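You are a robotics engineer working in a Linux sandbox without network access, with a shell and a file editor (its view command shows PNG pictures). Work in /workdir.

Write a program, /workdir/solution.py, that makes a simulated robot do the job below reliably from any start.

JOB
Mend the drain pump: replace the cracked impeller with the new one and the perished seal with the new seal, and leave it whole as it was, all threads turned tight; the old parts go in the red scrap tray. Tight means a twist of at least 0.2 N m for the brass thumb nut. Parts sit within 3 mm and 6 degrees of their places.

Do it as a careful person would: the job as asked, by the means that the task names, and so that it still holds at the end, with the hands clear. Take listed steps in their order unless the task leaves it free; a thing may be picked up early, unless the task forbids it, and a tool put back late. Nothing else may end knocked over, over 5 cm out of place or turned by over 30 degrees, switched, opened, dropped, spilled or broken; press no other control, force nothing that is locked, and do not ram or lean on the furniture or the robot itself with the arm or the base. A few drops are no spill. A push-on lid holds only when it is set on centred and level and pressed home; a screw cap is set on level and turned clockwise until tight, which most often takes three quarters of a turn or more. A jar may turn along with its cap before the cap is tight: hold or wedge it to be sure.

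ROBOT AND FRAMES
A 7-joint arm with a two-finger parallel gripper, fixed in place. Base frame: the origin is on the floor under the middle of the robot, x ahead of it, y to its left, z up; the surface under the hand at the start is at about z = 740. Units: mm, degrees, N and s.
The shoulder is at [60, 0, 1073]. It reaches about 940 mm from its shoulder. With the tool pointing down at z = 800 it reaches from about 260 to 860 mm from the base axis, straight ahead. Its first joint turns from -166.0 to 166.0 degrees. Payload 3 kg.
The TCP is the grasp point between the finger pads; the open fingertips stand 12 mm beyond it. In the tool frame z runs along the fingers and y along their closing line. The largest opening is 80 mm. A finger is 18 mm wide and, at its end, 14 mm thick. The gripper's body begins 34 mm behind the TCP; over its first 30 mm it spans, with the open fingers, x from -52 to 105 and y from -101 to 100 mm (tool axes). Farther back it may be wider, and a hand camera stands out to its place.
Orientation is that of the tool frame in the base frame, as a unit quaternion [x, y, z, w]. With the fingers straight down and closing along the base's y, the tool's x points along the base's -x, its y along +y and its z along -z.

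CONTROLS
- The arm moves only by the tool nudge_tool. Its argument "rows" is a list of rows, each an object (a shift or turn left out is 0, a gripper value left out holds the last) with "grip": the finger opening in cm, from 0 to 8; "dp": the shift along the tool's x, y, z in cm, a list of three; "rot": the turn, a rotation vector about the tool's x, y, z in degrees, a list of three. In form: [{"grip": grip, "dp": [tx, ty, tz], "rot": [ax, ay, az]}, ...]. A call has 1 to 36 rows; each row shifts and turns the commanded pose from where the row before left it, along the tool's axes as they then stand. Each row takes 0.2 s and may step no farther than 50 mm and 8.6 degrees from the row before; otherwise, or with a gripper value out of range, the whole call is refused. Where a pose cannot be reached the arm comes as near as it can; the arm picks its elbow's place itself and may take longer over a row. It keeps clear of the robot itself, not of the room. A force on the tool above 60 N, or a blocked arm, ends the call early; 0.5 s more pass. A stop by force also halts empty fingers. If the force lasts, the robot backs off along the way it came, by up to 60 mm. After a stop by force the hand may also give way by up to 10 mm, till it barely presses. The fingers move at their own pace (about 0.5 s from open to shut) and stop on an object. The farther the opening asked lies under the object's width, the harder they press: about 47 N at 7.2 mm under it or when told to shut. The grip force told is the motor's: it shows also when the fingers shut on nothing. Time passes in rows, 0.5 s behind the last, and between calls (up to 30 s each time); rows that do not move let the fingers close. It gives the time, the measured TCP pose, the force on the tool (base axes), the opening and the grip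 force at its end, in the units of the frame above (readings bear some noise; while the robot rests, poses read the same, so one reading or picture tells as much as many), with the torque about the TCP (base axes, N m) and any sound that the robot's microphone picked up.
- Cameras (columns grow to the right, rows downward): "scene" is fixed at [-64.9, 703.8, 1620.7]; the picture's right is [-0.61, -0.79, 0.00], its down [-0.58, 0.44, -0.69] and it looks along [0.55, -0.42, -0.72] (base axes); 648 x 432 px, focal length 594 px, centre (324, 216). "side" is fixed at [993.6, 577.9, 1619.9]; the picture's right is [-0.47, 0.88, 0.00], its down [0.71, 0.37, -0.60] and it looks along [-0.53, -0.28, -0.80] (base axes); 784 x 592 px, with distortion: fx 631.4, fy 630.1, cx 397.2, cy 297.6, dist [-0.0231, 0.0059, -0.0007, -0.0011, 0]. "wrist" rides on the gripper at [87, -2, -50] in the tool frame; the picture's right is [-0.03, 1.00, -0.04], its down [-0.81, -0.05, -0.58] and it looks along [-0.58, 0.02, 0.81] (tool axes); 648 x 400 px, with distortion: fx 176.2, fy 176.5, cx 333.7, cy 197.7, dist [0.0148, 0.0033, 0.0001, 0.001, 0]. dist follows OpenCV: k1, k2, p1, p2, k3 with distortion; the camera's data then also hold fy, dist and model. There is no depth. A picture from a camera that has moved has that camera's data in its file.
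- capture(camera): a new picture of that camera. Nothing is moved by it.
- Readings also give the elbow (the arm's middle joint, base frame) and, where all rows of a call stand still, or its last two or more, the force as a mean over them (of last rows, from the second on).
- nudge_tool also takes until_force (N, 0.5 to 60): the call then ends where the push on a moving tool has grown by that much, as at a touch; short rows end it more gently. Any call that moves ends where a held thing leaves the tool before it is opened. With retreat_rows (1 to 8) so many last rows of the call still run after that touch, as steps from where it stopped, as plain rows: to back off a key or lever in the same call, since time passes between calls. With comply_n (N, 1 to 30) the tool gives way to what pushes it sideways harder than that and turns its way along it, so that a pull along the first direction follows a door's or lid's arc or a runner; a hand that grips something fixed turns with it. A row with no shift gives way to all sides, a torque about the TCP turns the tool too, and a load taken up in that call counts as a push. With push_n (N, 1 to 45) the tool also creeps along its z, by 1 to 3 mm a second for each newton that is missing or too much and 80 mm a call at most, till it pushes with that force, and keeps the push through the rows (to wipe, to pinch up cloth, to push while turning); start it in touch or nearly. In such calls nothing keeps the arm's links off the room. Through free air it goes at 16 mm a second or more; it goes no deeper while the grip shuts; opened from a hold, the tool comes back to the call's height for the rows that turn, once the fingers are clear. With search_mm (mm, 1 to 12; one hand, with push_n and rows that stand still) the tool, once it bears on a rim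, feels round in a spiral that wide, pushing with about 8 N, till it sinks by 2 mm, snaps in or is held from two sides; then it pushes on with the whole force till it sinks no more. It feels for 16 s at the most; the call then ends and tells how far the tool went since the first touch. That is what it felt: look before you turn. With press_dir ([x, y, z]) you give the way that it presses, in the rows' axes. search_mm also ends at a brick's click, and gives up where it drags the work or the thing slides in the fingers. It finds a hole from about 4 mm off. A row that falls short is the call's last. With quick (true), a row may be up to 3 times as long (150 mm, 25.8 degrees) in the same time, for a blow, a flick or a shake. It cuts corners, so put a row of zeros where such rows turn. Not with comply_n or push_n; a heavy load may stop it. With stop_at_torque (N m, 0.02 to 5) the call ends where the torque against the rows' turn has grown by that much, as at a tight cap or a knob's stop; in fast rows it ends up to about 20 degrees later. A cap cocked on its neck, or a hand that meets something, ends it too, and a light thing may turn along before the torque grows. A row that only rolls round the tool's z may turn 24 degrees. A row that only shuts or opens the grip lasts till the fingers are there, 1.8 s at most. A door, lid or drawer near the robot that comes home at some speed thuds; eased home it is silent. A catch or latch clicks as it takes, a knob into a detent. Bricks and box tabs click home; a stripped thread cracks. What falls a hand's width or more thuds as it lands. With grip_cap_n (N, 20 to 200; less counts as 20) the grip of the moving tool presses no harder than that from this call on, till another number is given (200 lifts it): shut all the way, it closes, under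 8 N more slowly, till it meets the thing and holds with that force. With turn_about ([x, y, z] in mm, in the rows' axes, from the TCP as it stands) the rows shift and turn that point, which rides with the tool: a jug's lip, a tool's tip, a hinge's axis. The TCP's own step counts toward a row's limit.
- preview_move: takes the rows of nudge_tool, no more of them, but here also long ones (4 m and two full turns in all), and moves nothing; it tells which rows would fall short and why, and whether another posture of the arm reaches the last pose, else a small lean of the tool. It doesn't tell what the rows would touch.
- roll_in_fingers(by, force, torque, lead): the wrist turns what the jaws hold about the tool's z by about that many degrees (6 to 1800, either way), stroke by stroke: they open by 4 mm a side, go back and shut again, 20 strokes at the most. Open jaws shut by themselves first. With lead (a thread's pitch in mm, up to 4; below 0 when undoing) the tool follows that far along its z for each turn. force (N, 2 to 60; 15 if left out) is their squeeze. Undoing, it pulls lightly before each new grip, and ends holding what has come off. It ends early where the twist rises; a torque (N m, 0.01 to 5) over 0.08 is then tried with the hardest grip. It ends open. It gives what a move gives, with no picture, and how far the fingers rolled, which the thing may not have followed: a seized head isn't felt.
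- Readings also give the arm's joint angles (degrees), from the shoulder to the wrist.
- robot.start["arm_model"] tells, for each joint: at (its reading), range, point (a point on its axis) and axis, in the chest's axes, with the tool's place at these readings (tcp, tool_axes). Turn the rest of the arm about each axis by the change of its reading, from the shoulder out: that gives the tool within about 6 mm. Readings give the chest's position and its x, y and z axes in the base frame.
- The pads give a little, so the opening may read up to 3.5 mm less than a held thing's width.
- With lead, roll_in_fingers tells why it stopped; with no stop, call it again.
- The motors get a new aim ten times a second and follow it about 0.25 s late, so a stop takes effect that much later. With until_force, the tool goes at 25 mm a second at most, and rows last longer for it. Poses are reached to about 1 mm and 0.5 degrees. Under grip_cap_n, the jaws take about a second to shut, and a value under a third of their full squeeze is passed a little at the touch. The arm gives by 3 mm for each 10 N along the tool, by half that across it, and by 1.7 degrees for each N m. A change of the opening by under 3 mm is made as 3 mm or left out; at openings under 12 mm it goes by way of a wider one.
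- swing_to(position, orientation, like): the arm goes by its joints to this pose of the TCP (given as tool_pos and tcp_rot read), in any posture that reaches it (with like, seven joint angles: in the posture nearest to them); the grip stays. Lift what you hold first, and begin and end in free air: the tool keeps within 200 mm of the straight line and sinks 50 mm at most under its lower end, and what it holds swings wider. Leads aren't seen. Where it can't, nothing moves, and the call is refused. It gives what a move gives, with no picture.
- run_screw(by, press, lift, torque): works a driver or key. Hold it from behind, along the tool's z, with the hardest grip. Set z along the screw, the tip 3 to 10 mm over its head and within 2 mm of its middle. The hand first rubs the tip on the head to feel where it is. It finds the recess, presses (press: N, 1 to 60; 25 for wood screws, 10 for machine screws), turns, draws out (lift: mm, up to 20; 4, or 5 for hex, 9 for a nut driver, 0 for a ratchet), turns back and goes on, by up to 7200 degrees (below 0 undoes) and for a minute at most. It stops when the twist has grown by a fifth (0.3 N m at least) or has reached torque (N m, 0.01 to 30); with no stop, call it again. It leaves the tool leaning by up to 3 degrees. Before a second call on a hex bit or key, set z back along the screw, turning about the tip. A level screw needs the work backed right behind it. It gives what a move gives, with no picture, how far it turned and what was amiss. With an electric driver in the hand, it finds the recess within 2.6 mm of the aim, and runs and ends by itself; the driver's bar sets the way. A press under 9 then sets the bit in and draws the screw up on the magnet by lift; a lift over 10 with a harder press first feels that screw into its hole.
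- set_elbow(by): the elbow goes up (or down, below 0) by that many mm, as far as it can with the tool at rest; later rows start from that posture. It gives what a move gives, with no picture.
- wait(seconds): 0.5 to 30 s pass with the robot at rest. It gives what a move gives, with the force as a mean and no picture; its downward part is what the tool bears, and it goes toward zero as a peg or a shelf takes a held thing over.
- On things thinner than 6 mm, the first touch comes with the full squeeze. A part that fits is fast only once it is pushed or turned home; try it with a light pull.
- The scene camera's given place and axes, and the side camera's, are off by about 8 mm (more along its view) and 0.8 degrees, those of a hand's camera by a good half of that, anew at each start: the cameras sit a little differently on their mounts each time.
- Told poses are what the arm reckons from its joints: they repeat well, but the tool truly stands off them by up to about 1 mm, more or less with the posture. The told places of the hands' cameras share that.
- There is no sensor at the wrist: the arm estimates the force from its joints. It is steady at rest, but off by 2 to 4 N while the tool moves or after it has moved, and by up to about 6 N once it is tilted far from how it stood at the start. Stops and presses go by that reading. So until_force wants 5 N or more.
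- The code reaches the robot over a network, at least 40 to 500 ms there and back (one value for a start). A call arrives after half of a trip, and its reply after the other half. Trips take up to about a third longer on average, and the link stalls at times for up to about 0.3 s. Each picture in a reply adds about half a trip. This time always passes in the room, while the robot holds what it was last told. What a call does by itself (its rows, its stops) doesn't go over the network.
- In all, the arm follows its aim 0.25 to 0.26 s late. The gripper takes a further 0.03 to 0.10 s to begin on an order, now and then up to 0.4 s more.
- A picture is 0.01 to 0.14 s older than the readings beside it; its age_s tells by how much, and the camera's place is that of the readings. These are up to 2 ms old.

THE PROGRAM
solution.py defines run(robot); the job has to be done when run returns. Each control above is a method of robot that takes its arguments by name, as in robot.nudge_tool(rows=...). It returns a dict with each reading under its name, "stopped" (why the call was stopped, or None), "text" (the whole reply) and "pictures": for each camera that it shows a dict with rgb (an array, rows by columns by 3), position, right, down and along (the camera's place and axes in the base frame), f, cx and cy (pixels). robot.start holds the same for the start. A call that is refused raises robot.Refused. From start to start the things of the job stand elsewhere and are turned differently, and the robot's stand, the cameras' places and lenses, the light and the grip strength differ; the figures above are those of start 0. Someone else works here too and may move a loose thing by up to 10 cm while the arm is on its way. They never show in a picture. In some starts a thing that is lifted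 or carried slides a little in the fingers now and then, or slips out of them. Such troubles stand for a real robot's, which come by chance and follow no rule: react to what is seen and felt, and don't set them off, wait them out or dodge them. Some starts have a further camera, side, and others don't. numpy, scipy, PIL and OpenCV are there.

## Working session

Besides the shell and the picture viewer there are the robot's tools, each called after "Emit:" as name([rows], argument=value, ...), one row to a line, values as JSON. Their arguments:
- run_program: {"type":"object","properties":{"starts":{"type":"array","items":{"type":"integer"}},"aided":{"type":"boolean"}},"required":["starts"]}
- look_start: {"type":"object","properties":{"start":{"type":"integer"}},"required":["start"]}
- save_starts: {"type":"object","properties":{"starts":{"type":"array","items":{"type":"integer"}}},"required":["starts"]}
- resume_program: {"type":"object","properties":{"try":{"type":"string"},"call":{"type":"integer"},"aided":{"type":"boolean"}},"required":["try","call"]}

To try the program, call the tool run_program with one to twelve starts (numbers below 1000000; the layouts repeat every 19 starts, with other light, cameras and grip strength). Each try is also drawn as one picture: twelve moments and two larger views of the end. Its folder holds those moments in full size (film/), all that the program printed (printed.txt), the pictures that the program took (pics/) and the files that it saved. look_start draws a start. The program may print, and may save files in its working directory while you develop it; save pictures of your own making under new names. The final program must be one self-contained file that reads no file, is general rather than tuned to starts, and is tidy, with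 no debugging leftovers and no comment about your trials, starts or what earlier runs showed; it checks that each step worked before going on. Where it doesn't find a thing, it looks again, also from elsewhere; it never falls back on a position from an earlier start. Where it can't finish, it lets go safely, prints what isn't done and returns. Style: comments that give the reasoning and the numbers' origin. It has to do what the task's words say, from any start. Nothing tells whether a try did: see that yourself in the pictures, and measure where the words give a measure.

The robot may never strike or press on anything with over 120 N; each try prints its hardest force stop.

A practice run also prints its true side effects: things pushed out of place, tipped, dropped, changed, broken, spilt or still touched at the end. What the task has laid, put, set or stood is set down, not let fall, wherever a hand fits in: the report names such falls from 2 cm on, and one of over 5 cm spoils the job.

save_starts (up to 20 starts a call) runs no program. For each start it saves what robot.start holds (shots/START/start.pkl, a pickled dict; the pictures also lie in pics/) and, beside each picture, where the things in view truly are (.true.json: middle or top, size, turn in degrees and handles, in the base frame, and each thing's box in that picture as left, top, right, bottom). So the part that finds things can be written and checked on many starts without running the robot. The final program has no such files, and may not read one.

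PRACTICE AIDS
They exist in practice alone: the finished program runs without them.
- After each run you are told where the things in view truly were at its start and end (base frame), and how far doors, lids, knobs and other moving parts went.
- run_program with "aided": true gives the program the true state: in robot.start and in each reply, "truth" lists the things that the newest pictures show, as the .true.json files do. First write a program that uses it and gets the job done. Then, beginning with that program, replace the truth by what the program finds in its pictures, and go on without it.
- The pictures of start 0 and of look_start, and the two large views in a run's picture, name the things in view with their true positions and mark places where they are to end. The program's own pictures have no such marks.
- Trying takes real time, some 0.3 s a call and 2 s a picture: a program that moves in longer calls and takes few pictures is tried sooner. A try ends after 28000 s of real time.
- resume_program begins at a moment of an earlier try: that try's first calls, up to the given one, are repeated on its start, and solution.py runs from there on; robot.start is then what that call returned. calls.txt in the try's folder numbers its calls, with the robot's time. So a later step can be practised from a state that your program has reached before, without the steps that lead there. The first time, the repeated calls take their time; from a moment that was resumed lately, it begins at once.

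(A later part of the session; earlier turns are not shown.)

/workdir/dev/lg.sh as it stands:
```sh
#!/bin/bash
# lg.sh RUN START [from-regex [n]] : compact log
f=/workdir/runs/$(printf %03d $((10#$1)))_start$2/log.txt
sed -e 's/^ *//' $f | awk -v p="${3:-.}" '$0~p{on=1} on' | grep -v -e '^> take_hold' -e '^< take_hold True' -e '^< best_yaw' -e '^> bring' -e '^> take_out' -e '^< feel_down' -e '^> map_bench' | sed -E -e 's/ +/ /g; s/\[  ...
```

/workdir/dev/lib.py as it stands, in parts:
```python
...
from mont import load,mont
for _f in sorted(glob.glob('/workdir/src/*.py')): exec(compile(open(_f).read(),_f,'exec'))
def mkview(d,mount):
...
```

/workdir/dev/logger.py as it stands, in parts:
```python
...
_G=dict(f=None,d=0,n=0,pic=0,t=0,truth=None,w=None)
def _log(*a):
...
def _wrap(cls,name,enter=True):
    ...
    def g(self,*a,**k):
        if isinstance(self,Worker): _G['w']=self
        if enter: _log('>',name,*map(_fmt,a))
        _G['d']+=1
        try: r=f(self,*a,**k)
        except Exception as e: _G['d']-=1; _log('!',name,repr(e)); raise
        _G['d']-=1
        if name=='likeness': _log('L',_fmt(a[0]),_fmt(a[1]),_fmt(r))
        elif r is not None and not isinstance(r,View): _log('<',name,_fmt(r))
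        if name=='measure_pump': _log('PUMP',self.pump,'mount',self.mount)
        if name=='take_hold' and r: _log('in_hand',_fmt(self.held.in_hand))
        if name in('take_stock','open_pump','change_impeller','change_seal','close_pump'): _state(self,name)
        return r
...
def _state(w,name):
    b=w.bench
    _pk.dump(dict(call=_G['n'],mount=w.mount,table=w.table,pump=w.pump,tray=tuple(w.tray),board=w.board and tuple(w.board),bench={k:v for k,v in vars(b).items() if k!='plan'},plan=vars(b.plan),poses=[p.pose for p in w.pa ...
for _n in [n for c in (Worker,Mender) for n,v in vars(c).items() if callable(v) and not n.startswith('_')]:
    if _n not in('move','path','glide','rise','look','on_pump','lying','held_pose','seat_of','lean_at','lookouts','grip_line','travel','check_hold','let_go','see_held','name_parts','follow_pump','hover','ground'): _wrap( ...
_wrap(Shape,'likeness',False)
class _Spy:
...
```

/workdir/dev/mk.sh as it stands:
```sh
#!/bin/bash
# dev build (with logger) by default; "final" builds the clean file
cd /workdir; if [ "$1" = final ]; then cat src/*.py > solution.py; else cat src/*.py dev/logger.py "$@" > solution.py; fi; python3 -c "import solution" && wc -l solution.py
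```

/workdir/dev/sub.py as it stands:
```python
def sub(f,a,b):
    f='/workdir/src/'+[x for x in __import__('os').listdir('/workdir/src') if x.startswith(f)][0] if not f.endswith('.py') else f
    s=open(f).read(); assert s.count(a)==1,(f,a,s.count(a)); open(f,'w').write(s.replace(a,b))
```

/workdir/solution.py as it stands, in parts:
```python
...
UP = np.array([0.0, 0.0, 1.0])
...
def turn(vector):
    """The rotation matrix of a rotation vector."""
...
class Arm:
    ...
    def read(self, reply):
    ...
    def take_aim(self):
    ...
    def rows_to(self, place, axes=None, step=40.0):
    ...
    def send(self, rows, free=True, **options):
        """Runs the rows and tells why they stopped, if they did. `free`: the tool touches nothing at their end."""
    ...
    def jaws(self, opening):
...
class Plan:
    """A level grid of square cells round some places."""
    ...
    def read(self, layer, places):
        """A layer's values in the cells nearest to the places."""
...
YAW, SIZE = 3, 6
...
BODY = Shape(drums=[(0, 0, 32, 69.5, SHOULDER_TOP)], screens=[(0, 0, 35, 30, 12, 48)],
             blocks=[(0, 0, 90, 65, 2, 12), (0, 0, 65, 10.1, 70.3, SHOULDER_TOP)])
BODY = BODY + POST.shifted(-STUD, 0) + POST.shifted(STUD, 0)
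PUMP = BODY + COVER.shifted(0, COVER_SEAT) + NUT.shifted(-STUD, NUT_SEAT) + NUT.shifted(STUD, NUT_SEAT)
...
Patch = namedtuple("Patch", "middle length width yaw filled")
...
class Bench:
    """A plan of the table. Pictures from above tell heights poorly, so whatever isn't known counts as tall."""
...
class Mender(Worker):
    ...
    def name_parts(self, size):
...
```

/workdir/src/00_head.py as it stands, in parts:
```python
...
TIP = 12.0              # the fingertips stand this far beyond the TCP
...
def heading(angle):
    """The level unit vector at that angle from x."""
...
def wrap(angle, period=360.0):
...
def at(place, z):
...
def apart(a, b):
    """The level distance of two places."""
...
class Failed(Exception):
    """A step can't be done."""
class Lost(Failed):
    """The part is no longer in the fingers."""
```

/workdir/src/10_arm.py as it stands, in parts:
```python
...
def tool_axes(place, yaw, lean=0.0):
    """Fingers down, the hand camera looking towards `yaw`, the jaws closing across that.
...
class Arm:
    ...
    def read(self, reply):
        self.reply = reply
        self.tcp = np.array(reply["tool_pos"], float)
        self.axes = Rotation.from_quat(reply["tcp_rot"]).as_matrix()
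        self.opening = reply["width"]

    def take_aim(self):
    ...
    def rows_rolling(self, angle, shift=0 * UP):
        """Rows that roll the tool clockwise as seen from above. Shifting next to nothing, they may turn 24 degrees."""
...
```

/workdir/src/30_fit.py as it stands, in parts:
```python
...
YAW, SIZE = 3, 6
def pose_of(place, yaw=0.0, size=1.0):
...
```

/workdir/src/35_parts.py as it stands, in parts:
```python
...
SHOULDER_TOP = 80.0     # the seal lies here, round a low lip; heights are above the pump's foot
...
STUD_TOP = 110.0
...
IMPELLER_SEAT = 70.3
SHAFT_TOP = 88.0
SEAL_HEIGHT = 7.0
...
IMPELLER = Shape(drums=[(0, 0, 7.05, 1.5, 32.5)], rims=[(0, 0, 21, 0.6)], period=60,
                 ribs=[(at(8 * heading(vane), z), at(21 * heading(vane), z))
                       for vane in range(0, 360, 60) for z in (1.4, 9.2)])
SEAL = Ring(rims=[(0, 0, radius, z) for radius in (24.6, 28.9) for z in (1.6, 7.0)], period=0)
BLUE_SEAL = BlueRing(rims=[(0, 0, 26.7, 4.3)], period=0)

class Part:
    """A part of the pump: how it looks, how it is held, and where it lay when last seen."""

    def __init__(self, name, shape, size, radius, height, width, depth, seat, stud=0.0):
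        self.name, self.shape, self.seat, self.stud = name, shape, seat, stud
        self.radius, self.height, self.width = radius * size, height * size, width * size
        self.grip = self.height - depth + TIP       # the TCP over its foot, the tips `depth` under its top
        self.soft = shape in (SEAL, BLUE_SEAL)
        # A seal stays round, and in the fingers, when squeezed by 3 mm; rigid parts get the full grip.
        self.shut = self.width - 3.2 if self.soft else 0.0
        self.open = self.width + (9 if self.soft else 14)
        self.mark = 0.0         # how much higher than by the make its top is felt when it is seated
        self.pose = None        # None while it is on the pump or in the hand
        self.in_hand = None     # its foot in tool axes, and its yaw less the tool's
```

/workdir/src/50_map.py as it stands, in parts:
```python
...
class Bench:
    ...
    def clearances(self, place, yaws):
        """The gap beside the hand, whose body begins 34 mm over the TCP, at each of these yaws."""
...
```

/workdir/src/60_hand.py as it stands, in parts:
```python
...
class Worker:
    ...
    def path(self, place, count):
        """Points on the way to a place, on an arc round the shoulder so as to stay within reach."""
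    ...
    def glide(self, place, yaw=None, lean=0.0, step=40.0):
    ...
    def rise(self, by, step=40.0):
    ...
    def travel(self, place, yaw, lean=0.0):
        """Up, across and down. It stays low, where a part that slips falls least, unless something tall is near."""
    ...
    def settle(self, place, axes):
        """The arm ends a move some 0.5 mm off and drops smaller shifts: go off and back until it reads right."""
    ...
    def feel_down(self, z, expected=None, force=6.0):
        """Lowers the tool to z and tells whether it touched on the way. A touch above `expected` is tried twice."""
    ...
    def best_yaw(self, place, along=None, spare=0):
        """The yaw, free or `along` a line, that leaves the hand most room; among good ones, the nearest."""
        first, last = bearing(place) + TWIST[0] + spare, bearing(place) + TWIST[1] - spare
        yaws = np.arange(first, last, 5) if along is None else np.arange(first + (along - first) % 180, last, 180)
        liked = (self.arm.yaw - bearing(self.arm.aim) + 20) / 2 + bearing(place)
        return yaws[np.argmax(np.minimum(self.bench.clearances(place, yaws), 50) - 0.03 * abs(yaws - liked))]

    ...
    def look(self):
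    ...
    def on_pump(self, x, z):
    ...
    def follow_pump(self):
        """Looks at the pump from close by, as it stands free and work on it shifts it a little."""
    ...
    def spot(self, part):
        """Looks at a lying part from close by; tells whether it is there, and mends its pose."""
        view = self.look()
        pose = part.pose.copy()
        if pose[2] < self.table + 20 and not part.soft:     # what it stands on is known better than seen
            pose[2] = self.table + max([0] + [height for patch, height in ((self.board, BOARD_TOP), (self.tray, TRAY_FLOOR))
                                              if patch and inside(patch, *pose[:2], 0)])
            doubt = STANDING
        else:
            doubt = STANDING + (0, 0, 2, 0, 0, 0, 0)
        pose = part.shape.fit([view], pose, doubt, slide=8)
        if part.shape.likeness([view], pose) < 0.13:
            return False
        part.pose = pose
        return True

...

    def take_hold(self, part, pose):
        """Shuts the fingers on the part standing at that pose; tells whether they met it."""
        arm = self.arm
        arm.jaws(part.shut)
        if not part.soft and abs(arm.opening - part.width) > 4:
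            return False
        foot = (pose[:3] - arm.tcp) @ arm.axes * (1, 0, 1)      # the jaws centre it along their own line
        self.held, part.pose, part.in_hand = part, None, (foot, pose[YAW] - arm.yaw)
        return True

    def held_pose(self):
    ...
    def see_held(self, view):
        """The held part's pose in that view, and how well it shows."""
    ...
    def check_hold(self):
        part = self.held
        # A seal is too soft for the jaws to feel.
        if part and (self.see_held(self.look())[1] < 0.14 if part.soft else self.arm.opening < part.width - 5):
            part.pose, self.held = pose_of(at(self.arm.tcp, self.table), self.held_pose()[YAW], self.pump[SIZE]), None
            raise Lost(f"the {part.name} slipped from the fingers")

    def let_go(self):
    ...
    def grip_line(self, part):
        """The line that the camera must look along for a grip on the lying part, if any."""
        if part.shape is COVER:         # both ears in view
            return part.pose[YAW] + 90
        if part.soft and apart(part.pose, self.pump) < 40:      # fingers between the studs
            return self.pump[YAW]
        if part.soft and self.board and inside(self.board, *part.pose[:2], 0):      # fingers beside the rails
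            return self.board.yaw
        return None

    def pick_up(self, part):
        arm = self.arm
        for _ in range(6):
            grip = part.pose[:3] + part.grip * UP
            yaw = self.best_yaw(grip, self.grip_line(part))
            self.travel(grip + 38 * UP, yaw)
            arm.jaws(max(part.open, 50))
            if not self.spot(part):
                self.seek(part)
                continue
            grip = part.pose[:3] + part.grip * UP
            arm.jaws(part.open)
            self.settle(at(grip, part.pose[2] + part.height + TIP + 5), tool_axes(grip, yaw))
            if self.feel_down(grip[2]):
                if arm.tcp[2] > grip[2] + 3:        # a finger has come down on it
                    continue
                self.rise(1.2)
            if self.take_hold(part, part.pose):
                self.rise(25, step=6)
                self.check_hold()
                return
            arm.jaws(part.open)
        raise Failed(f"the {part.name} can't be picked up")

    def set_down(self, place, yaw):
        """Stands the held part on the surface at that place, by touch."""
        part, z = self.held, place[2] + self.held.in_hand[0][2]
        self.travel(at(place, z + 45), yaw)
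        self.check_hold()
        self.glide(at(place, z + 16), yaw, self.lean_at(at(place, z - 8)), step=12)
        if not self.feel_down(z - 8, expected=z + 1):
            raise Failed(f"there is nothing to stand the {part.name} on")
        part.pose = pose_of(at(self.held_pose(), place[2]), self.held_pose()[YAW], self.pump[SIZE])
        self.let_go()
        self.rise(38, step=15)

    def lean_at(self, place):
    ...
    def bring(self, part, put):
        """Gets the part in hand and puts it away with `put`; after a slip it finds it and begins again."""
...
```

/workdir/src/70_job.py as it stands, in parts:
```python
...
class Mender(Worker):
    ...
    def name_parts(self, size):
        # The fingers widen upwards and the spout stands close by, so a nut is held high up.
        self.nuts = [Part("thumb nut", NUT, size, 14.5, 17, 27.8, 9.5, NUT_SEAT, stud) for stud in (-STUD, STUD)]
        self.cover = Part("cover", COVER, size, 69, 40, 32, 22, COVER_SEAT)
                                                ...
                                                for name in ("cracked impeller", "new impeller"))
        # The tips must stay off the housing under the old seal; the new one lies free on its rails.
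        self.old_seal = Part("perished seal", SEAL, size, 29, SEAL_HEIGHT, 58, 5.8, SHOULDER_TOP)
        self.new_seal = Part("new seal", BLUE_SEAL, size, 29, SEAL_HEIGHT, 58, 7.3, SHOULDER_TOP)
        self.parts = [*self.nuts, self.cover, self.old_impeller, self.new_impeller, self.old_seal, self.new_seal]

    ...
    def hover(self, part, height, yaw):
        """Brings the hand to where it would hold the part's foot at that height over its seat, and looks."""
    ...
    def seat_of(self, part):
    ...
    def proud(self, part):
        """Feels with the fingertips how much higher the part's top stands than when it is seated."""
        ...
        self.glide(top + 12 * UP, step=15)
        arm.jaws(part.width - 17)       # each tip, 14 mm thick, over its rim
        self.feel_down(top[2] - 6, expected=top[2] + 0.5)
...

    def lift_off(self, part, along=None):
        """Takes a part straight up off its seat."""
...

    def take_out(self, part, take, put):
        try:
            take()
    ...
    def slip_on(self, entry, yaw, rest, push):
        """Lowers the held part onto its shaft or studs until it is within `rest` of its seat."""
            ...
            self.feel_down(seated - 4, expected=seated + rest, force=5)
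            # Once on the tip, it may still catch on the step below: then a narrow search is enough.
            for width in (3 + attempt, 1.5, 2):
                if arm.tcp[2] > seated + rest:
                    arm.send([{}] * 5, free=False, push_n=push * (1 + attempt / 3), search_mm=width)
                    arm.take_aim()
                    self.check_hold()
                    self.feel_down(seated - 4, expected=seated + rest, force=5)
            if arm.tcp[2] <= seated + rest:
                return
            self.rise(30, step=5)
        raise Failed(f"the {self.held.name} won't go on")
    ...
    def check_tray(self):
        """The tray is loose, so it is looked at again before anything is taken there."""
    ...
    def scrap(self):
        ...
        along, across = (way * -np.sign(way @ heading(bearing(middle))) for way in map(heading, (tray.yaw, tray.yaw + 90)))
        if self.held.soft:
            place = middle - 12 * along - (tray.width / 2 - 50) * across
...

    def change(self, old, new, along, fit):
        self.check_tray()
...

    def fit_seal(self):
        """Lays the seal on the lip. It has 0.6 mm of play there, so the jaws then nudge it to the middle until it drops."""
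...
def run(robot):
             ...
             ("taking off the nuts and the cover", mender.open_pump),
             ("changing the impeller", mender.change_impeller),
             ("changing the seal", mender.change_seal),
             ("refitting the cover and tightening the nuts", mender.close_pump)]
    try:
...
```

```bash
cd /workdir && for s in 1 6 8 13; do echo -n "$s: "; dev/lg.sh 23 $s "lift_off cracked" 40 | grep -A1 in_hand | tail -1 | cut -c1-100;  dev/lg.sh 23 $s "fit_impeller" 170 | awk '/change_seal/{exit} 1' | grep -e push_n -e "< line" -e "< proud" | sed -E "s/ Tz.* g [0-9.]*//; s/ t[0-9.]+ n[0-9]+//; s/STOP in row 5://; s/'push_n': //; s/'search_mm'://; s/ F [^ ]*//" | head -18; done; dev/lg.sh 23 8 "lift_off perished" 200 | grep -e "< proud" -e "g [1-9][0-9]" -e "^!" | grep -v " n2 " | cut -c1-100 | head -12
```

```text
1: #152 t303.7 n7 [484.1,473.8,839.4] [0.1 0.1 113.1] F [-0.1,0.4,-6.7] Tz 0.14 w 11.5 g 68.0 
< line_up 828.73
#192 {15.0, 3} [484.2,474.2,828.4] [0.1 0.3 135. ]  sank
< proud 0.00
6: #143 t307.4 n7 [544.7,567.3,842.9] [0.2 0.4 59.5] F [3.4,4.4,-13.6] Tz -0.09 w 11.5 g 59.0 
< line_up 842.44
#171 {15.0, 3} [544.2,568.4,856.5] [-0.7 -0.3 102.6]  sank
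#173 {15.0, 1.5} [544.3,568.2,854.8] [-0.8 -0.5 103.4] 
#175 {15.0, 2} [543.9,567.9,854.1] [-1.4 -0.6 102. ]  sank
< line_up 842.44
#188 {20.0, 4} [541.6,563.8,856.2] [-0.5 -1. 102.2]  sank
#190 {20.0, 1.5} [541.6,563.7,854.8] [-1.3 -1.6 102.8] 
#192 {20.0, 2} [540.1,561.8,854.7] [-2.1 -2.1 102.3]  sank
< line_up 842.44
#206 {24.999999999999996, 5} [540.5,563.1,853.7] [1.3 1.5 102.4]  sank
#208 {24.999999999999996, 1.5} [540.1,562.5,853.6] [0.5 1.3 101.7]  sank
#210 {24.999999999999996, 2} [538.7,559.9,853.5] [-0.5 0.3 101.8]  sank
< line_up 842.44
#222 {30.0, 6} [538.2,560.0,853.8] [1. 1.4 102.2]  sank
#224 {30.0, 1.5} [538.2,560.0,852.9] [0.7 1.3 102.9] 
#226 {30.0, 2} [537.3,558.9,852.6] [0.5 0.7 101.4]  sank
8: #141 t344.6 n7 [540.6,523.2,842.8] [0.1 0.1 57.5] F [-1.4,-0.4,-8.4] Tz -0.09 w 13.0 g 51.3 
< line_up 836.82
#173 {15.0, 3} [540.4,525.6,838.3] [-0. 0.8 87.1]  sank
< proud 0.00
13: #143 t302.1 n7 [514.2,473.8,842.7] [0.1 -0.1 56.1] F [4.5,4.3,-15.3] Tz 0.23 w 12.6 g 33.9 
< line_up 841.94
#177 {15.0, 3} [513.1,474.5,841.5] [-0.1 0. 30.9]  sank
< proud -0.30
< proud 0.47
#198 t446.6 n7 [540.3,523.1,827.5] [0.2 -0.1 95.6] F [4.1,4.7,-17.1] Tz 0.01 w 57.1 g 49.3 
< proud 0.30
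#216 t472.3 n7 [540.3,522.7,827.7] [0.1 -0.1 95.6] F [-1.0,-1.4,-20.9] Tz 0.01 w 57.1 g 48.5 
< proud 0.10
#234 t498.1 n7 [540.2,523.5,827.9] [0.5 -0. 95.8] F [1.3,7.0,-17.4] Tz -0.03 w 57.1 g 48.0 
< proud -0.20
#254 t526.7 n7 [540.1,523.7,828.0] [0.2 -0. 95.8] F [-0.2,7.3,-14.9] Tz 0.02 w 57.1 g 48.2 
! set_down Lost('the perished seal slipped from the fingers')
! scrap Lost('the perished seal slipped from the fingers')
```

```bash
cd /workdir && cat > dev/mkres.py <<'E'
"""mkres.py RUNDIR STATE EXPFILE: builds solution.py = src + logger + saved state + experiment (def exp(w,robot))"""
import sys,pickle,base64,zlib,glob
d,st,exp=sys.argv[1:4]
blob=base64.b64encode(zlib.compress(open(f'{d}/state_{st}.pkl','rb').read())).decode()
src=''.join(open(f).read() for f in sorted(glob.glob('/workdir/src/*.py'))+['/workdir/dev/logger.py'])
src+=f'''
import base64,zlib
def boot(robot):
    s=_pk.loads(zlib.decompress(base64.b64decode("{blob}"))); w=Mender(robot); _G['w']=w
    w.mount[:]=s['mount']; w.table=s['table']; w.pump=s['pump']; w.tray=Patch(*s['tray']); w.board=s['board'] and Patch(*s['board']); w.name_parts(w.pump[SIZE])
    w.bench=Bench.__new__(Bench); vars(w.bench).update(s['bench']); w.bench.plan=Plan.__new__(Plan); vars(w.bench.plan).update(s['plan'])
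    for p,q,m in zip(w.parts,s['poses'],s.get('marks',[0.]*7)): p.pose=q; p.mark=m
    w.pump_shape=PUMP if "{st}"=="take_stock" else BODY
    return w
def say(w,tag,*names):
    r=w.arm.reply; o=[]
    if names: o=[f"{{t['name'][:9]}}{{[int(x) for x in t['centre'][:2]+t['foot_top_z']]}}t{{t.get('tilt')}}".replace(' ','') for t in w.robot.capture(camera='wrist').get('truth') or [] if any(n in t['name'] for n in names)]
    print(tag,*r['tool_pos'],'F',*[round(x) for x in r['contact_force']],'w',r['width'],'g',round(r['gripper_force']),(r['stopped'] or '')[17:34],*o)
def run(robot):
    _G.update(f=open('log.txt','w'),d=0,n=0,pic=0); robot=_Spy(robot)
    try: exp(boot(robot),robot)
    except Exception: _log(_tb.format_exc()); print(_tb.format_exc()[-400:])
'''+open(exp).read()
open('/workdir/solution.py','w').write(src)
E
dev/lg.sh 23 6 "fit_impeller" 18 | grep "^#" | tail -4 | cut -c1-90
cat > dev/x1.py <<'E'
def exp(w,robot):
    a=w.arm; w.pump[:2]=(544.37,567.48); say(w,'start','drain','new imp')
    for p in (20,28,36,45):
        a.send([{}]*10,free=False,push_n=p); say(w,f'push{p}','drain','new imp'); a.take_aim()
        if a.tcp[2]<844: return
    a.send(a.rows_to(a.aim,a.aim_axes@turn(40*UP))+a.rows_to(a.aim,a.aim_axes@turn(-40*UP)),free=False,push_n=30); say(w,'twist','drain','new imp'); a.take_aim()
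    a.jaws(26); say(w,'open','drain','new imp')
E
python3 dev/mkres.py runs/023_start6 open_pump dev/x1.py; sed -n '170,173p' runs/023_start6/calls.txt
```

```text
#168 t351.0 n3 [544.2,567.7,864.8] [-0.1 0.1 102.5] F [0.5,1.2,0.5] Tz 0.16 w 11.8 g 59.1 
#169 t352.7 n11 u5 [544.7,567.8,859.1] [-0.1 0.1 102.5] F [0.4,1.2,0.7] Tz 0.01 w 11.8 g 5
#170 t353.9 n9 u5 [544.7,567.8,859.1] [-0.1 0.1 102.5] F [0.9,1.6,0.3] Tz 0.01 w 11.8 g 58
#171 t362.4 n5 {'push_n': 15.0,'search_mm': 3} [544.2,568.4,856.5] [-0.7 -0.3 102.6] F [-0
170 353.9 s nudge_tool
171 362.4 s nudge_tool
172 363.6 s nudge_tool
173 380.8 s nudge_tool
```

Emit:
resume_program(try="023_start6", call=172, aided=true)

```text
start 6: the program ran to its end; ended at 380 s after 13 calls; force stops 0; side effects: the hand isn't clear of pump old seal; picture: runs/024_start6/film.png
truly, at the start (base frame, mm): drain pump middle [546.0, 568.0, 798.0], turned -96.0 degrees; new impeller middle [425.0, 384.0, 764.0], turned -82.0 degrees; new seal middle [645.0, 207.0, 763.0], turned -75.0 degrees; pump cover middle [546.0, 568.0, 846.0], turned -96.0 degrees; brass thumb nut middle [552.0, 619.0, 841.0], turned -96.0 degrees; brass thumb nut middle [541.0, 518.0, 841.0], turned -96.0 degrees; perished seal middle [546.0, 568.0, 825.0], turned -96.0 degrees; pump scrap top [477.0, 733.0, 752.0], turned -61.0 degrees; peas tin middle [391.0, 269.0, 802.0], turned 173.0 degrees; spares board middle [598.0, 195.0, 753.0], turned -75.0 degrees
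truly, at the end (base frame, mm): drain pump middle [544.0, 567.0, 798.0], turned -96.0 degrees; new impeller middle [544.0, 568.0, 833.0], turned 141.0 degrees; new seal middle [645.0, 207.0, 763.0], turned -75.0 degrees; pump cover middle [810.0, 112.0, 766.0], turned 169.0 degrees; brass thumb nut middle [725.0, 363.0, 755.0], turned -62.0 degrees; brass thumb nut middle [695.0, 418.0, 755.0], turned -54.0 degrees; cracked impeller middle [447.0, 694.0, 768.0], turned -95.0 degrees; perished seal middle [545.0, 568.0, 825.0], turned -96.0 degrees; pump scrap top [476.0, 733.0, 752.0], turned -61.0 degrees; red scrap tray middle [476.0, 733.0, 761.0], turned -61.0 degrees; lubricant can middle [335.0, 521.0, 842.0], turned 64.0 degrees; peas tin middle [391.0, 269.0, 802.0], turned 173.0 degrees; spares board middle [598.0, 195.0, 753.0], turned -75.0 degrees
start 544.3 568.3 856.5 F -1 0 2 w 11.8 g 59  the force on the drainpum[544,567,747,849]t0 newimpel[544,567,826,859]t1
push20 544.5 568.4 856.4 F -7 -7 21 w 11.8 g 58  drainpum[544,567,747,849]t0 newimpel[544,568,826,859]t1
push28 544.4 568.5 854.1 F -10 -10 27 w 11.8 g 59  drainpum[544,567,747,849]t0 newimpel[544,567,824,857]t1
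push36 544.4 568.8 853.7 F -12 -13 35 w 11.8 g 59  drainpum[544,567,747,849]t0 newimpel[545,568,823,856]t1
push45 544.5 569.5 850.7 F -13 -15 45 w 11.8 g 59  drainpum[544,567,747,849]t0 newimpel[545,568,819,855]t4
twist 544.4 569.4 847.0 F -9 -8 27 w 12.0 g 59  drainpum[544,567,747,849]t0 newimpel[544,568,815,851]t4
open 544.4 569.4 847.0 F 0 2 0 w 25.8 g 0  drainpum[544,567,747,849]t0 newimpel[544,568,815,851]t4
```

```bash
cd /workdir && cat > dev/x1.py <<'E'
def exp(w,robot):
    a=w.arm; w.pump[:2]=(544.37,567.48)
    a.send(a.rows_to(a.aim+2*UP,tool_axes(a.aim,a.yaw))+[{},{}],free=False); say(w,'start','new imp')
    rest=np.array(a.reply['contact_force'])
    for i in range(14):
        load=np.array(a.reply['contact_force'])-rest
        if load[2]>35: break
        a.send(a.rows_to(a.aim+(0.2*load[0],0.2*load[1],-2.5))+[{}],free=False); say(w,str((a.aim-a.tcp).round(1)))
    say(w,'end','drain','new imp')
E
python3 dev/mkres.py runs/023_start6 open_pump dev/x1.py
```

```text
(no output)
```

Emit:
resume_program(try="023_start6", call=172, aided=true)

```text
start 6: the program ran to its end; ended at 376 s after 13 calls; force stops 0; side effects: pump impeller is still touched; picture: runs/025_start6/film.png
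truly, at the start (base frame, mm): drain pump middle [546.0, 568.0, 798.0], turned -96.0 degrees; new impeller middle [425.0, 384.0, 764.0], turned -82.0 degrees; new seal middle [645.0, 207.0, 763.0], turned -75.0 degrees; pump cover middle [546.0, 568.0, 846.0], turned -96.0 degrees; brass thumb nut middle [552.0, 619.0, 841.0], turned -96.0 degrees; brass thumb nut middle [541.0, 518.0, 841.0], turned -96.0 degrees; perished seal middle [546.0, 568.0, 825.0], turned -96.0 degrees; pump scrap top [477.0, 733.0, 752.0], turned -61.0 degrees; peas tin middle [391.0, 269.0, 802.0], turned 173.0 degrees; spares board middle [598.0, 195.0, 753.0], turned -75.0 degrees
truly, at the end (base frame, mm): drain pump middle [544.0, 567.0, 798.0], turned -96.0 degrees; new impeller middle [544.0, 567.0, 840.0], turned 144.0 degrees; new seal middle [645.0, 207.0, 763.0], turned -75.0 degrees; pump cover middle [810.0, 112.0, 766.0], turned 169.0 degrees; brass thumb nut middle [725.0, 363.0, 755.0], turned -62.0 degrees; brass thumb nut middle [695.0, 418.0, 755.0], turned -54.0 degrees; cracked impeller middle [447.0, 694.0, 768.0], turned -95.0 degrees; perished seal middle [545.0, 568.0, 825.0], turned -96.0 degrees; pump scrap top [476.0, 733.0, 752.0], turned -61.0 degrees; red scrap tray middle [476.0, 733.0, 761.0], turned -61.0 degrees; lubricant can middle [335.0, 521.0, 842.0], turned 64.0 degrees; peas tin middle [391.0, 269.0, 802.0], turned 173.0 degrees; spares board middle [598.0, 195.0, 753.0], turned -75.0 degrees
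start 544.6 568.4 856.5 F -1 2 -4 w 11.8 g 59  newimpel[544,567,826,859]t0
[-0.3 -0.1 -0.5] 544.6 568.4 856.5 F -2 0 2 w 11.8 g 58 
[-0.6 -0.4 -3. ] 544.5 568.3 856.5 F -1 2 6 w 11.8 g 59 
[-0.6 -0.4 -5.5] 544.5 568.3 856.5 F -1 0 9 w 11.8 g 59 
[-0.7 -0.6 -8. ] 544.5 568.3 856.5 F -2 -1 14 w 11.8 g 59 
[ -1.1  -1.2 -10.5] 544.5 568.3 856.5 F -4 -3 18 w 11.8 g 59 
[ -1.8  -2.1 -13. ] 544.5 568.3 856.5 F -4 -1 22 w 11.8 g 59 
[ -2.1  -2.5 -13.6] 544.2 568.1 854.6 F 0 1 22 w 11.8 g 59 
[ -2.1  -2.6 -15.9] 544.2 568.1 854.4 F -1 0 26 w 11.8 g 59 
[ -2.2  -2.9 -18.4] 544.2 568.1 854.4 F -2 -1 29 w 11.8 g 60 
[ -2.4  -3.5 -20.2] 544.1 568.1 853.7 F -2 0 33 w 11.8 g 60 
end 544.1 568.1 853.7 F -2 0 33 w 11.8 g 60  drainpum[544,567,747,849]t0 newimpel[544,567,823,856]t1
```

```bash
cd /workdir && dev/lg.sh 25 6 | grep "^#" | sed -n '1p;5p;9p;12p' | cut -c1-70; cat > dev/x1.py <<'E'
def exp(w,robot):
    a=w.arm; w.pump[:2]=(544.37,567.48)
    a.send(a.rows_to(a.aim,tool_axes(a.aim,a.yaw))+[{},{}],free=False)
    a.send(a.rows_to(a.aim+(-1,-1.2,-8))+[{}],free=False); say(w,'load')
    for i in range(7):
        a.send(a.rows_to(at(a.aim,a.tcp[2]-8),a.aim_axes@turn(-20*UP))+[{}],free=False); say(w,f'{a.yaw:.0f} T{a.reply["torque"][2]}')
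        if a.tcp[2]<844: break
    say(w,'end','drain','new imp')
    for i in range(9):
        a.send(a.rows_to(a.aim+(.4,.5,4))+[{}],free=False); say(w,'up')
E
python3 dev/mkres.py runs/023_start6 open_pump dev/x1.py
```

```text
#1 t364.8 n3 [544.6,568.4,856.5] [-0.2 0. 102.5] F [-0.6,1.5,-4.4] Tz 
#5 t368.1 n2 [544.5,568.3,856.5] [-0.3 -0.2 102.5] F [-1.2,0.4,8.8] Tz
#9 t372.3 n2 [544.2,568.1,854.6] [-0.8 -0.3 102.6] F [-0.3,1.2,22.5] T
#12 t375.4 n2 [544.1,568.1,853.7] [-1. -0.6 102.6] F [-2.5,-0.4,33.0] 
```

Emit:
resume_program(try="023_start6", call=172, aided=true)

```text
start 6: the program ran to its end; ended at 387 s after 19 calls; force stops 0; side effects: pump impeller is still touched; picture: runs/026_start6/film.png
truly, at the start (base frame, mm): drain pump middle [546.0, 568.0, 798.0], turned -96.0 degrees; new impeller middle [425.0, 384.0, 764.0], turned -82.0 degrees; new seal middle [645.0, 207.0, 763.0], turned -75.0 degrees; pump cover middle [546.0, 568.0, 846.0], turned -96.0 degrees; brass thumb nut middle [552.0, 619.0, 841.0], turned -96.0 degrees; brass thumb nut middle [541.0, 518.0, 841.0], turned -96.0 degrees; perished seal middle [546.0, 568.0, 825.0], turned -96.0 degrees; pump scrap top [477.0, 733.0, 752.0], turned -61.0 degrees; peas tin middle [391.0, 269.0, 802.0], turned 173.0 degrees; spares board middle [598.0, 195.0, 753.0], turned -75.0 degrees
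truly, at the end (base frame, mm): drain pump middle [544.0, 570.0, 798.0], turned -97.0 degrees; new impeller middle [546.0, 572.0, 867.0], turned -75.0 degrees; new seal middle [645.0, 207.0, 763.0], turned -75.0 degrees; pump cover middle [810.0, 112.0, 766.0], turned 169.0 degrees; brass thumb nut middle [725.0, 363.0, 755.0], turned -62.0 degrees; brass thumb nut middle [695.0, 418.0, 755.0], turned -54.0 degrees; cracked impeller middle [447.0, 694.0, 768.0], turned -95.0 degrees; perished seal middle [544.0, 571.0, 825.0], turned -97.0 degrees; pump scrap top [476.0, 733.0, 752.0], turned -61.0 degrees; red scrap tray middle [476.0, 733.0, 761.0], turned -61.0 degrees; lubricant can middle [335.0, 521.0, 842.0], turned 64.0 degrees; peas tin middle [391.0, 269.0, 802.0], turned 173.0 degrees; spares board middle [598.0, 195.0, 753.0], turned -75.0 degrees
load 544.5 568.3 856.5 F -2 -2 14 w 11.8 g 59 
123 T0.08 543.9 568.4 855.6 F -1 0 12 w 11.8 g 59 
143 T0.06 544.0 568.2 854.8 F -2 -1 13 w 11.8 g 59 
163 T-0.04 543.8 567.7 853.9 F 0 -2 13 w 11.8 g 59 
183 T0.12 543.7 567.5 853.5 F -1 -4 13 w 11.8 g 59 
203 T0.18 543.7 567.0 853.2 F -2 -4 14 w 11.8 g 59 
223 T0.17 544.0 566.6 852.7 F -1 -3 15 w 11.8 g 59 
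243 T0.08 544.1 566.6 852.1 F -1 -3 14 w 11.8 g 58 
end 544.1 566.6 852.1 F -1 -3 14 w 11.8 g 58  drainpum[544,567,747,849]t0 newimpel[544,568,822,854]t0
up 544.1 566.7 852.1 F -1 -4 7 w 11.8 g 60 
up 544.2 566.7 852.1 F 0 -4 1 w 11.8 g 59 
up 544.2 566.7 852.1 F 2 -2 -6 w 11.8 g 59 
up 544.2 567.3 852.3 F 0 -2 -13 w 11.8 g 59 
up 545.0 569.5 864.3 F 1 0 0 w 11.8 g 59 
up 544.8 570.7 868.8 F -1 0 0 w 11.8 g 59 
up 545.1 570.4 872.8 F 0 1 1 w 11.8 g 59 
up 545.4 570.9 877.1 F 0 2 0 w 11.8 g 59 
up 545.7 571.5 880.5 F 0 2 0 w 11.8 g 60
```

```bash
cd /workdir; dev/lg.sh 23 13 "^#196" 6 | grep "^#" | cut -c1-100; cat > dev/x1.py <<'E'
def exp(w,robot):
    a=w.arm; z=a.tcp[2]; p=a.aim.copy(); ax=tool_axes(p,a.yaw)
    a.jaws(54); say(w,'pinch')
    for i in range(6):
        a.send(a.rows_to(a.aim+(.2,.2,1.6))+[{}],free=False); say(w,'up','peri')
    a.jaws(66); a.send(a.rows_to(p,ax,2)+[{}]); say(w,'again','peri')
    a.jaws(49); say(w,'pinch')
    for i in range(1,5):
        R=ax@turn([2.*i,0,0]); piv=np.array([0,28,10.])
        a.send(a.rows_to(p+ax@piv-R@piv,R) if (ax@piv-R@piv)[2]>0 else a.rows_to(p+ax@(piv*(1,-1,1))-R@(piv*(1,-1,1)),R),free=False); say(w,f'tilt T{a.reply["torque"]}','peri')
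    a.send(a.rows_to(p+14*UP,ax,2),free=False); say(w,'up','peri','drain')
E
python3 dev/mkres.py runs/023_start13 change_impeller dev/x1.py
```

```text
#196 t376.9 n2 [512.5,474.4,843.6] [0.1 -0. 33. ] F [1.4,0.2,-0.6] Tz 0.14 w 66.0 g 0.0 
#197 t377.7 n1 [512.5,474.4,843.6] [0.1 -0. 33. ] F [1.3,0.3,-0.5] Tz 0.15 w 66.0 g 0.1 
#198 t379.3 n5 u6 [512.7,474.8,832.6] [0.1 -0. 33.1] F [0.9,0.1,1.9] Tz 0.19 w 66.0 g 0.0 
#199 t380.3 n2 [512.8,474.5,832.5] [0.1 -0. 33.1] F [1.2,-0.5,2.0] Tz 0.22 w 56.0 g 7.7 
```

Emit:
resume_program(try="023_start13", call=198, aided=true)

```text
start 13: the program ran to its end; ended at 401 s after 27 calls; force stops 0; side effects: the hand isn't clear of pump impeller; picture: runs/027_start13/film.png
truly, at the start (base frame, mm): drain pump middle [514.0, 474.0, 794.0], turned -148.0 degrees; new impeller middle [588.0, 324.0, 757.0], turned -67.0 degrees; new seal middle [590.0, 104.0, 756.0], turned -99.0 degrees; pump cover middle [514.0, 474.0, 846.0], turned -148.0 degrees; brass thumb nut middle [561.0, 503.0, 840.0], turned -148.0 degrees; brass thumb nut middle [468.0, 445.0, 840.0], turned -148.0 degrees; pump scrap top [482.0, 700.0, 744.0], turned -60.0 degrees; red scrap tray middle [482.0, 700.0, 753.0], turned -60.0 degrees
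truly, at the end (base frame, mm): drain pump middle [513.0, 475.0, 794.0], turned -147.0 degrees; new impeller middle [513.0, 475.0, 826.0], turned -148.0 degrees; new seal middle [590.0, 104.0, 756.0], turned -99.0 degrees; pump cover middle [712.0, 348.0, 760.0], turned 168.0 degrees; brass thumb nut middle [327.0, 554.0, 748.0], turned 132.0 degrees; brass thumb nut middle [367.0, 614.0, 748.0], turned 105.0 degrees; cracked impeller middle [451.0, 658.0, 761.0], turned -146.0 degrees; perished seal middle [513.0, 474.0, 823.0], turned -147.0 degrees; pump scrap top [482.0, 700.0, 744.0], turned -60.0 degrees; red scrap tray middle [482.0, 700.0, 753.0], turned -60.0 degrees; peas tin middle [743.0, 591.0, 795.0], turned -133.0 degrees; spares board middle [540.0, 112.0, 746.0], turned -99.0 degrees
pinch 512.8 474.6 832.6 F 1 0 2 w 56.0 g 10 
up 512.8 474.6 832.6 F 1 1 -3 w 56.0 g 10  perished[513,475,819,826]t0
up 512.9 474.7 832.9 F -1 -2 -5 w 56.0 g 10  perished[513,475,819,826]t0
up 513.3 474.9 835.2 F -1 -2 -6 w 56.0 g 10  perished[513,475,819,826]t0
up 513.5 476.0 839.7 F 2 0 0 w 53.2 g 0  the held thing l perished[513,475,819,826]t0
up 513.5 476.1 840.9 F 2 -1 -1 w 53.2 g 0  perished[513,475,819,826]t0
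up 513.2 475.9 842.8 F 2 0 -1 w 53.2 g 0  perished[513,475,819,826]t0
again 512.4 474.9 832.9 F 2 1 2 w 66.0 g 0  perished[513,475,819,826]t0
pinch 512.7 474.6 833.1 F 2 1 1 w 55.6 g 34 
tilt T[0.37, 0.49, 0.21] 512.6 474.8 833.0 F 4 -1 1 w 55.6 g 33  perished[513,475,819,826]t0
tilt T[0.63, 0.43, 0.15] 512.3 475.0 833.9 F 4 -2 0 w 55.6 g 34  perished[513,475,819,826]t0
tilt T[0.09, 0.1, 0.16] 508.9 479.1 836.9 F 2 1 0 w 49.8 g 0  the held thing l perished[513,474,819,826]t0
tilt T[0.03, 0.02, 0.13] 510.1 478.6 837.1 F -2 4 2 w 50.2 g 2  perished[513,474,819,826]t0
up 513.1 474.4 844.9 F 0 1 2 w 49.8 g 0  drainpum[513,475,740,849]t0 perished[513,474,819,826]t0
```

```bash
cd /workdir && python3 - <<'E'
import sys; sys.path.insert(0,'dev')
from sub import sub
def cut(f,a,b,new):
    s=open(f).read(); i=s.index(a); j=s.index(b,i) if b else len(s); open(f,'w').write(s[:i]+new+s[j:])
open('dev/sub.py','a').write('''
def cut(f,a,b,new):
    f='/workdir/src/'+[x for x in __import__('os').listdir('/workdir/src') if x.startswith(f)][0]
    s=open(f).read(); i=s.index(a); j=s.index(b,i) if b else len(s); open(f,'w').write(s[:i]+new+s[j:])
''')
sub('10','''        self.opening = reply["width"]
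''','''        self.opening, self.force = reply["width"], np.array(reply["contact_force"], float)
''')
cut('src/35_parts.py','class Part:',None,'''class Part:
    """A part of the pump: how it looks, how it is held, and where it lay when last seen.

    The jaws close on `width`, `side` from the part's axis, with their tips `depth` under its top.
    """

    def __init__(self, name, shape, size, radius, height, width, depth, seat, stud=0.0, side=0.0):
        self.name, self.shape, self.seat, self.stud = name, shape, seat, stud
        self.radius, self.height, self.width, self.side = radius * size, height * size, width * size, side * size
        self.grip = self.height - depth + TIP       # the TCP's height over its foot
        self.ring = shape in (SEAL, BLUE_SEAL)
        self.soft = self.ring and not side          # held across, a seal gives way without any force to feel
        if self.soft:
            self.shut, self.open = self.width - 4, self.width + 9       # that holds it and leaves it nearly round
        elif self.ring:
            self.shut, self.open = 1.0, 10.3        # the inner finger just fits between the wall and the shaft
        else:
            self.shut, self.open = 0.0, self.width + 14
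        self.mark = 0.0         # how much higher than by the make its top is felt when it is seated
        self.pose = None        # None while it is on the pump or in the hand
        self.in_hand = None     # its foot in tool axes, and its yaw less the tool's

    def grip_place(self, foot, yaw):
        return foot[:3] + self.grip * UP + self.side * heading(yaw + 90)
''')
sub('60','''        if not part.soft and abs(arm.opening - part.width) > 4:
            return False
        foot = (pose[:3] - arm.tcp) @ arm.axes * (1, 0, 1)      # the jaws centre it along their own line
''','''        if not part.soft and not self.jaws_on(part):
            return False
        foot = (pose[:3] - arm.tcp) @ arm.axes
        foot[1] = -part.side            # the jaws centre what they close on
''')
sub('60','''    def take_hold(''','''    def jaws_on(self, part):
        return max(part.width - 4.5, part.shut + 1) < self.arm.opening < part.width + (2 if part.ring else 4)

    def take_hold(''')
sub('60','''        # A seal is too soft for the jaws to feel.
        if part and (self.see_held(self.look())[1] < 0.14 if part.soft else self.arm.opening < part.width - 5):''','''        if part and (self.see_held(self.look())[1] < 0.14 if part.soft else self.arm.opening < part.shut + 1):''')
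sub('60','if pose[2] < self.table + 20 and not part.soft: ','if pose[2] < self.table + 20 and not part.ring: ')
sub('60','if part.soft and apart(part.pose','if part.ring and apart(part.pose')
sub('60','if part.soft and self.board','if part.ring and self.board')
sub('60','''            grip = part.pose[:3] + part.grip * UP
            arm.jaws(part.open)''','''            grip = part.grip_place(part.pose, yaw)
            arm.jaws(part.open)''')
cut('src/60_hand.py','    def set_down(','        part.pose = pose_of(at(self.held_pose(), place[2])','''    def set_down(self, place, yaw):
        """Stands the held part on the surface at that place, by touch."""
        part = self.held
        grip = place - tool_axes(place, yaw) @ part.in_hand[0]
        self.travel(grip + 45 * UP, yaw)
        self.check_hold()
        self.glide(grip + 18 * UP, yaw, self.lean_at(grip + 18 * UP), step=12)
        if not self.feel_down(grip[2] - 10, expected=grip[2] + 1):
            raise Failed(f"there is nothing to stand the {part.name} on")
''')
sub('60','''        return yaws[np.argmax(np.minimum(self.bench.clearances(place, yaws), 50) - 0.03 * abs(yaws - liked))]''','''        gaps = np.min([self.bench.clearances(place, yaws + share * spare) for share in (-1, -0.5, 0, 0.5, 1)], 0)
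        return yaws[np.argmax(np.minimum(gaps, 50) - 0.03 * abs(yaws - liked))]''')
sub('60','''that leaves the hand most room; among good ones, the nearest."""''','''with most room to turn by `spare`; among good ones, the nearest."""''')
sub('70','''arm.jaws(part.width - 17)       # each tip, 14 mm thick, over its rim''','''arm.jaws((2 * part.radius if part.ring else part.width) - 17)       # each tip, 14 mm thick, over its rim''')
cut('src/70_job.py','    def lift_off(','    def take_out(','''    def wring(self, z, force):
        """Works the held impeller along its shaft to that height, twisting it to and fro.

        The fit may hold harder than the pump weighs; friction spent on the twist lets a light pull
        or push do. The arm is a spring of about 2 N/mm that also bends sideways under load,
        which would cock the impeller, so each stroke gives way to the side.
        """
        arm, rest, yaw = self.arm, self.arm.force, self.arm.yaw
        way, heights = np.sign(z - arm.tcp[2]), []
        for stroke in range(30):
            load = arm.force - rest
            shift = at(np.clip(0.15 * load, -1, 1), np.clip((way * force + load[2]) / 2.5, -5, 5))
            arm.send(arm.rows_to(arm.aim + shift) + arm.rows_rolling(arm.yaw - yaw + 35 * (-1) ** stroke), free=False)
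            heights.append(way * arm.tcp[2])
            if heights[-1] > way * z or (stroke > 4 and heights[-1] < heights[-3] + 0.3):
                break
        arm.send(arm.rows_rolling(arm.yaw - yaw) + arm.rows_to(arm.tcp, step=5), free=False)

    def lift_off(self, part, along=None):
        """Takes a part straight up off its seat."""
        arm = self.arm
        yaw = self.best_yaw(self.seat_of(part)[:3] + part.grip * UP, along, 35 * (part.shape is IMPELLER))
        self.hover(part, part.seat + 40, yaw)
        part.mark = self.proud(part)
        for outwards in (0, -0.8, 0.8, 0, -1.4):
            seat = self.seat_of(part)
            seat[2] += part.mark
            grip = part.grip_place(seat, yaw) + outwards * heading(yaw + 90) * part.ring
            arm.jaws(part.open)
            self.settle(at(grip, seat[2] + part.height + TIP + 5), tool_axes(seat, yaw))
            self.feel_down(grip[2])
            if arm.tcp[2] < grip[2] + 1.5 and self.take_hold(part, seat):
                if part.shape is IMPELLER:
                    self.wring(grip[2] + 17, 9)
                try:
                    self.glide(grip + 36 * UP, step=3)
                    return self.check_hold()
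                except Lost:
                    pass
            arm.jaws(part.open)
            self.glide(at(seat, grip[2] + 40))
            arm.jaws(80)
            self.follow_pump()
            if abs(self.proud(part)) > 2:
                part.pose = seat
                raise Lost(f"the {part.name} has come off its seat")
        raise Failed(f"the {part.name} won't come off")

''')
cut('src/70_job.py','            # Once on the tip','            if arm.tcp[2] <= seated + rest','''            if arm.tcp[2] > seated + rest:
                arm.send([{}] * 5, free=False, push_n=push, search_mm=3 + attempt)
                arm.take_aim()
                self.check_hold()
                self.feel_down(seated - 4, expected=seated + rest, force=5)
''')
sub('70','''            if arm.tcp[2] <= seated + rest:
                return
''','''            if arm.tcp[2] <= seated + rest:
                return seated
''')
sub('70','if self.held.soft:','if self.held.ring:')
cut('src/70_job.py','    def change(','    def fit_seal(','''    def scrap_old_parts(self):
        """The seal comes out while the shaft is bare, as a finger has to go inside it."""
        self.check_tray()
        self.take_out(self.old_impeller, lambda: self.lift_off(self.old_impeller), self.scrap)
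        self.take_out(self.old_seal, lambda: self.lift_off(self.old_seal, self.pump[YAW]), self.scrap)
        self.new_impeller.mark, self.new_seal.mark = self.old_impeller.mark, self.old_seal.mark

    def fit_impeller(self):
        arm, impeller = self.arm, self.held
        # Its vanes stand as the old one's did, if the wrist gets there with room to twist.
        yaw = self.best_yaw(self.on_pump(0, STUD_TOP), self.pump[YAW] - wrap(impeller.in_hand[1], 60), 35)
        seated = self.slip_on(SHAFT_TOP, yaw, (SHAFT_TOP - IMPELLER_SEAT) * self.pump[SIZE] - 2, 12)
        for push in (20, 28, 36):
            arm.send(arm.rows_to(arm.aim, tool_axes(arm.aim, yaw)) + [{}], free=False)
            self.wring(seated + 0.3, push)
            self.let_go()
            pose = self.seat_of(impeller)
            pose[2] += (height := self.proud(impeller))
            self.rise(20)
            if abs(height) < 1:
                return
            arm.jaws(impeller.open)
            self.follow_pump()
            self.settle(at(self.pump, arm.aim[2] - 15), tool_axes(self.pump, yaw))
            if self.feel_down(pose[2] + impeller.grip) or not self.take_hold(impeller, pose):
                impeller.pose = pose
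                raise Lost("the new impeller isn't on its shaft")
            seated = arm.tcp[2] - height - 1
        self.let_go()
        raise Failed("the new impeller won't go home")

''')
sub('70','''             ("changing the impeller", mender.change_impeller),
             ("changing the seal", mender.change_seal),
''','''             ("scrapping the old impeller and seal", mender.scrap_old_parts),
             ("fitting the new impeller", lambda: mender.bring(mender.new_impeller, mender.fit_impeller)),
             ("fitting the new seal", lambda: mender.bring(mender.new_seal, mender.fit_seal)),
''')
cut('src/70_job.py','        # The tips must stay off','        self.new_seal =','''        # Pinched across, the old seal would jam on its lip: it is taken by its wall, above the 3 mm lip.
        self.old_seal = Part("perished seal", SEAL, size, 29, SEAL_HEIGHT, 4.5, 3.4, SHOULDER_TOP, side=26.4)
''')
sub('dev/logger.py',"'change_impeller','change_seal','close_pump'","'scrap_old_parts','fit_impeller','fit_seal','fit_cover','close_pump'")
sub('dev/logger.py',"poses=[p.pose for p in w.parts]","poses=[p.pose for p in w.parts],marks=[p.mark for p in w.parts]")
sub('dev/logger.py',"'grip_line',","'grip_line','jaws_on',")
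E
dev/mk.sh
```

```text
1535 solution.py
```

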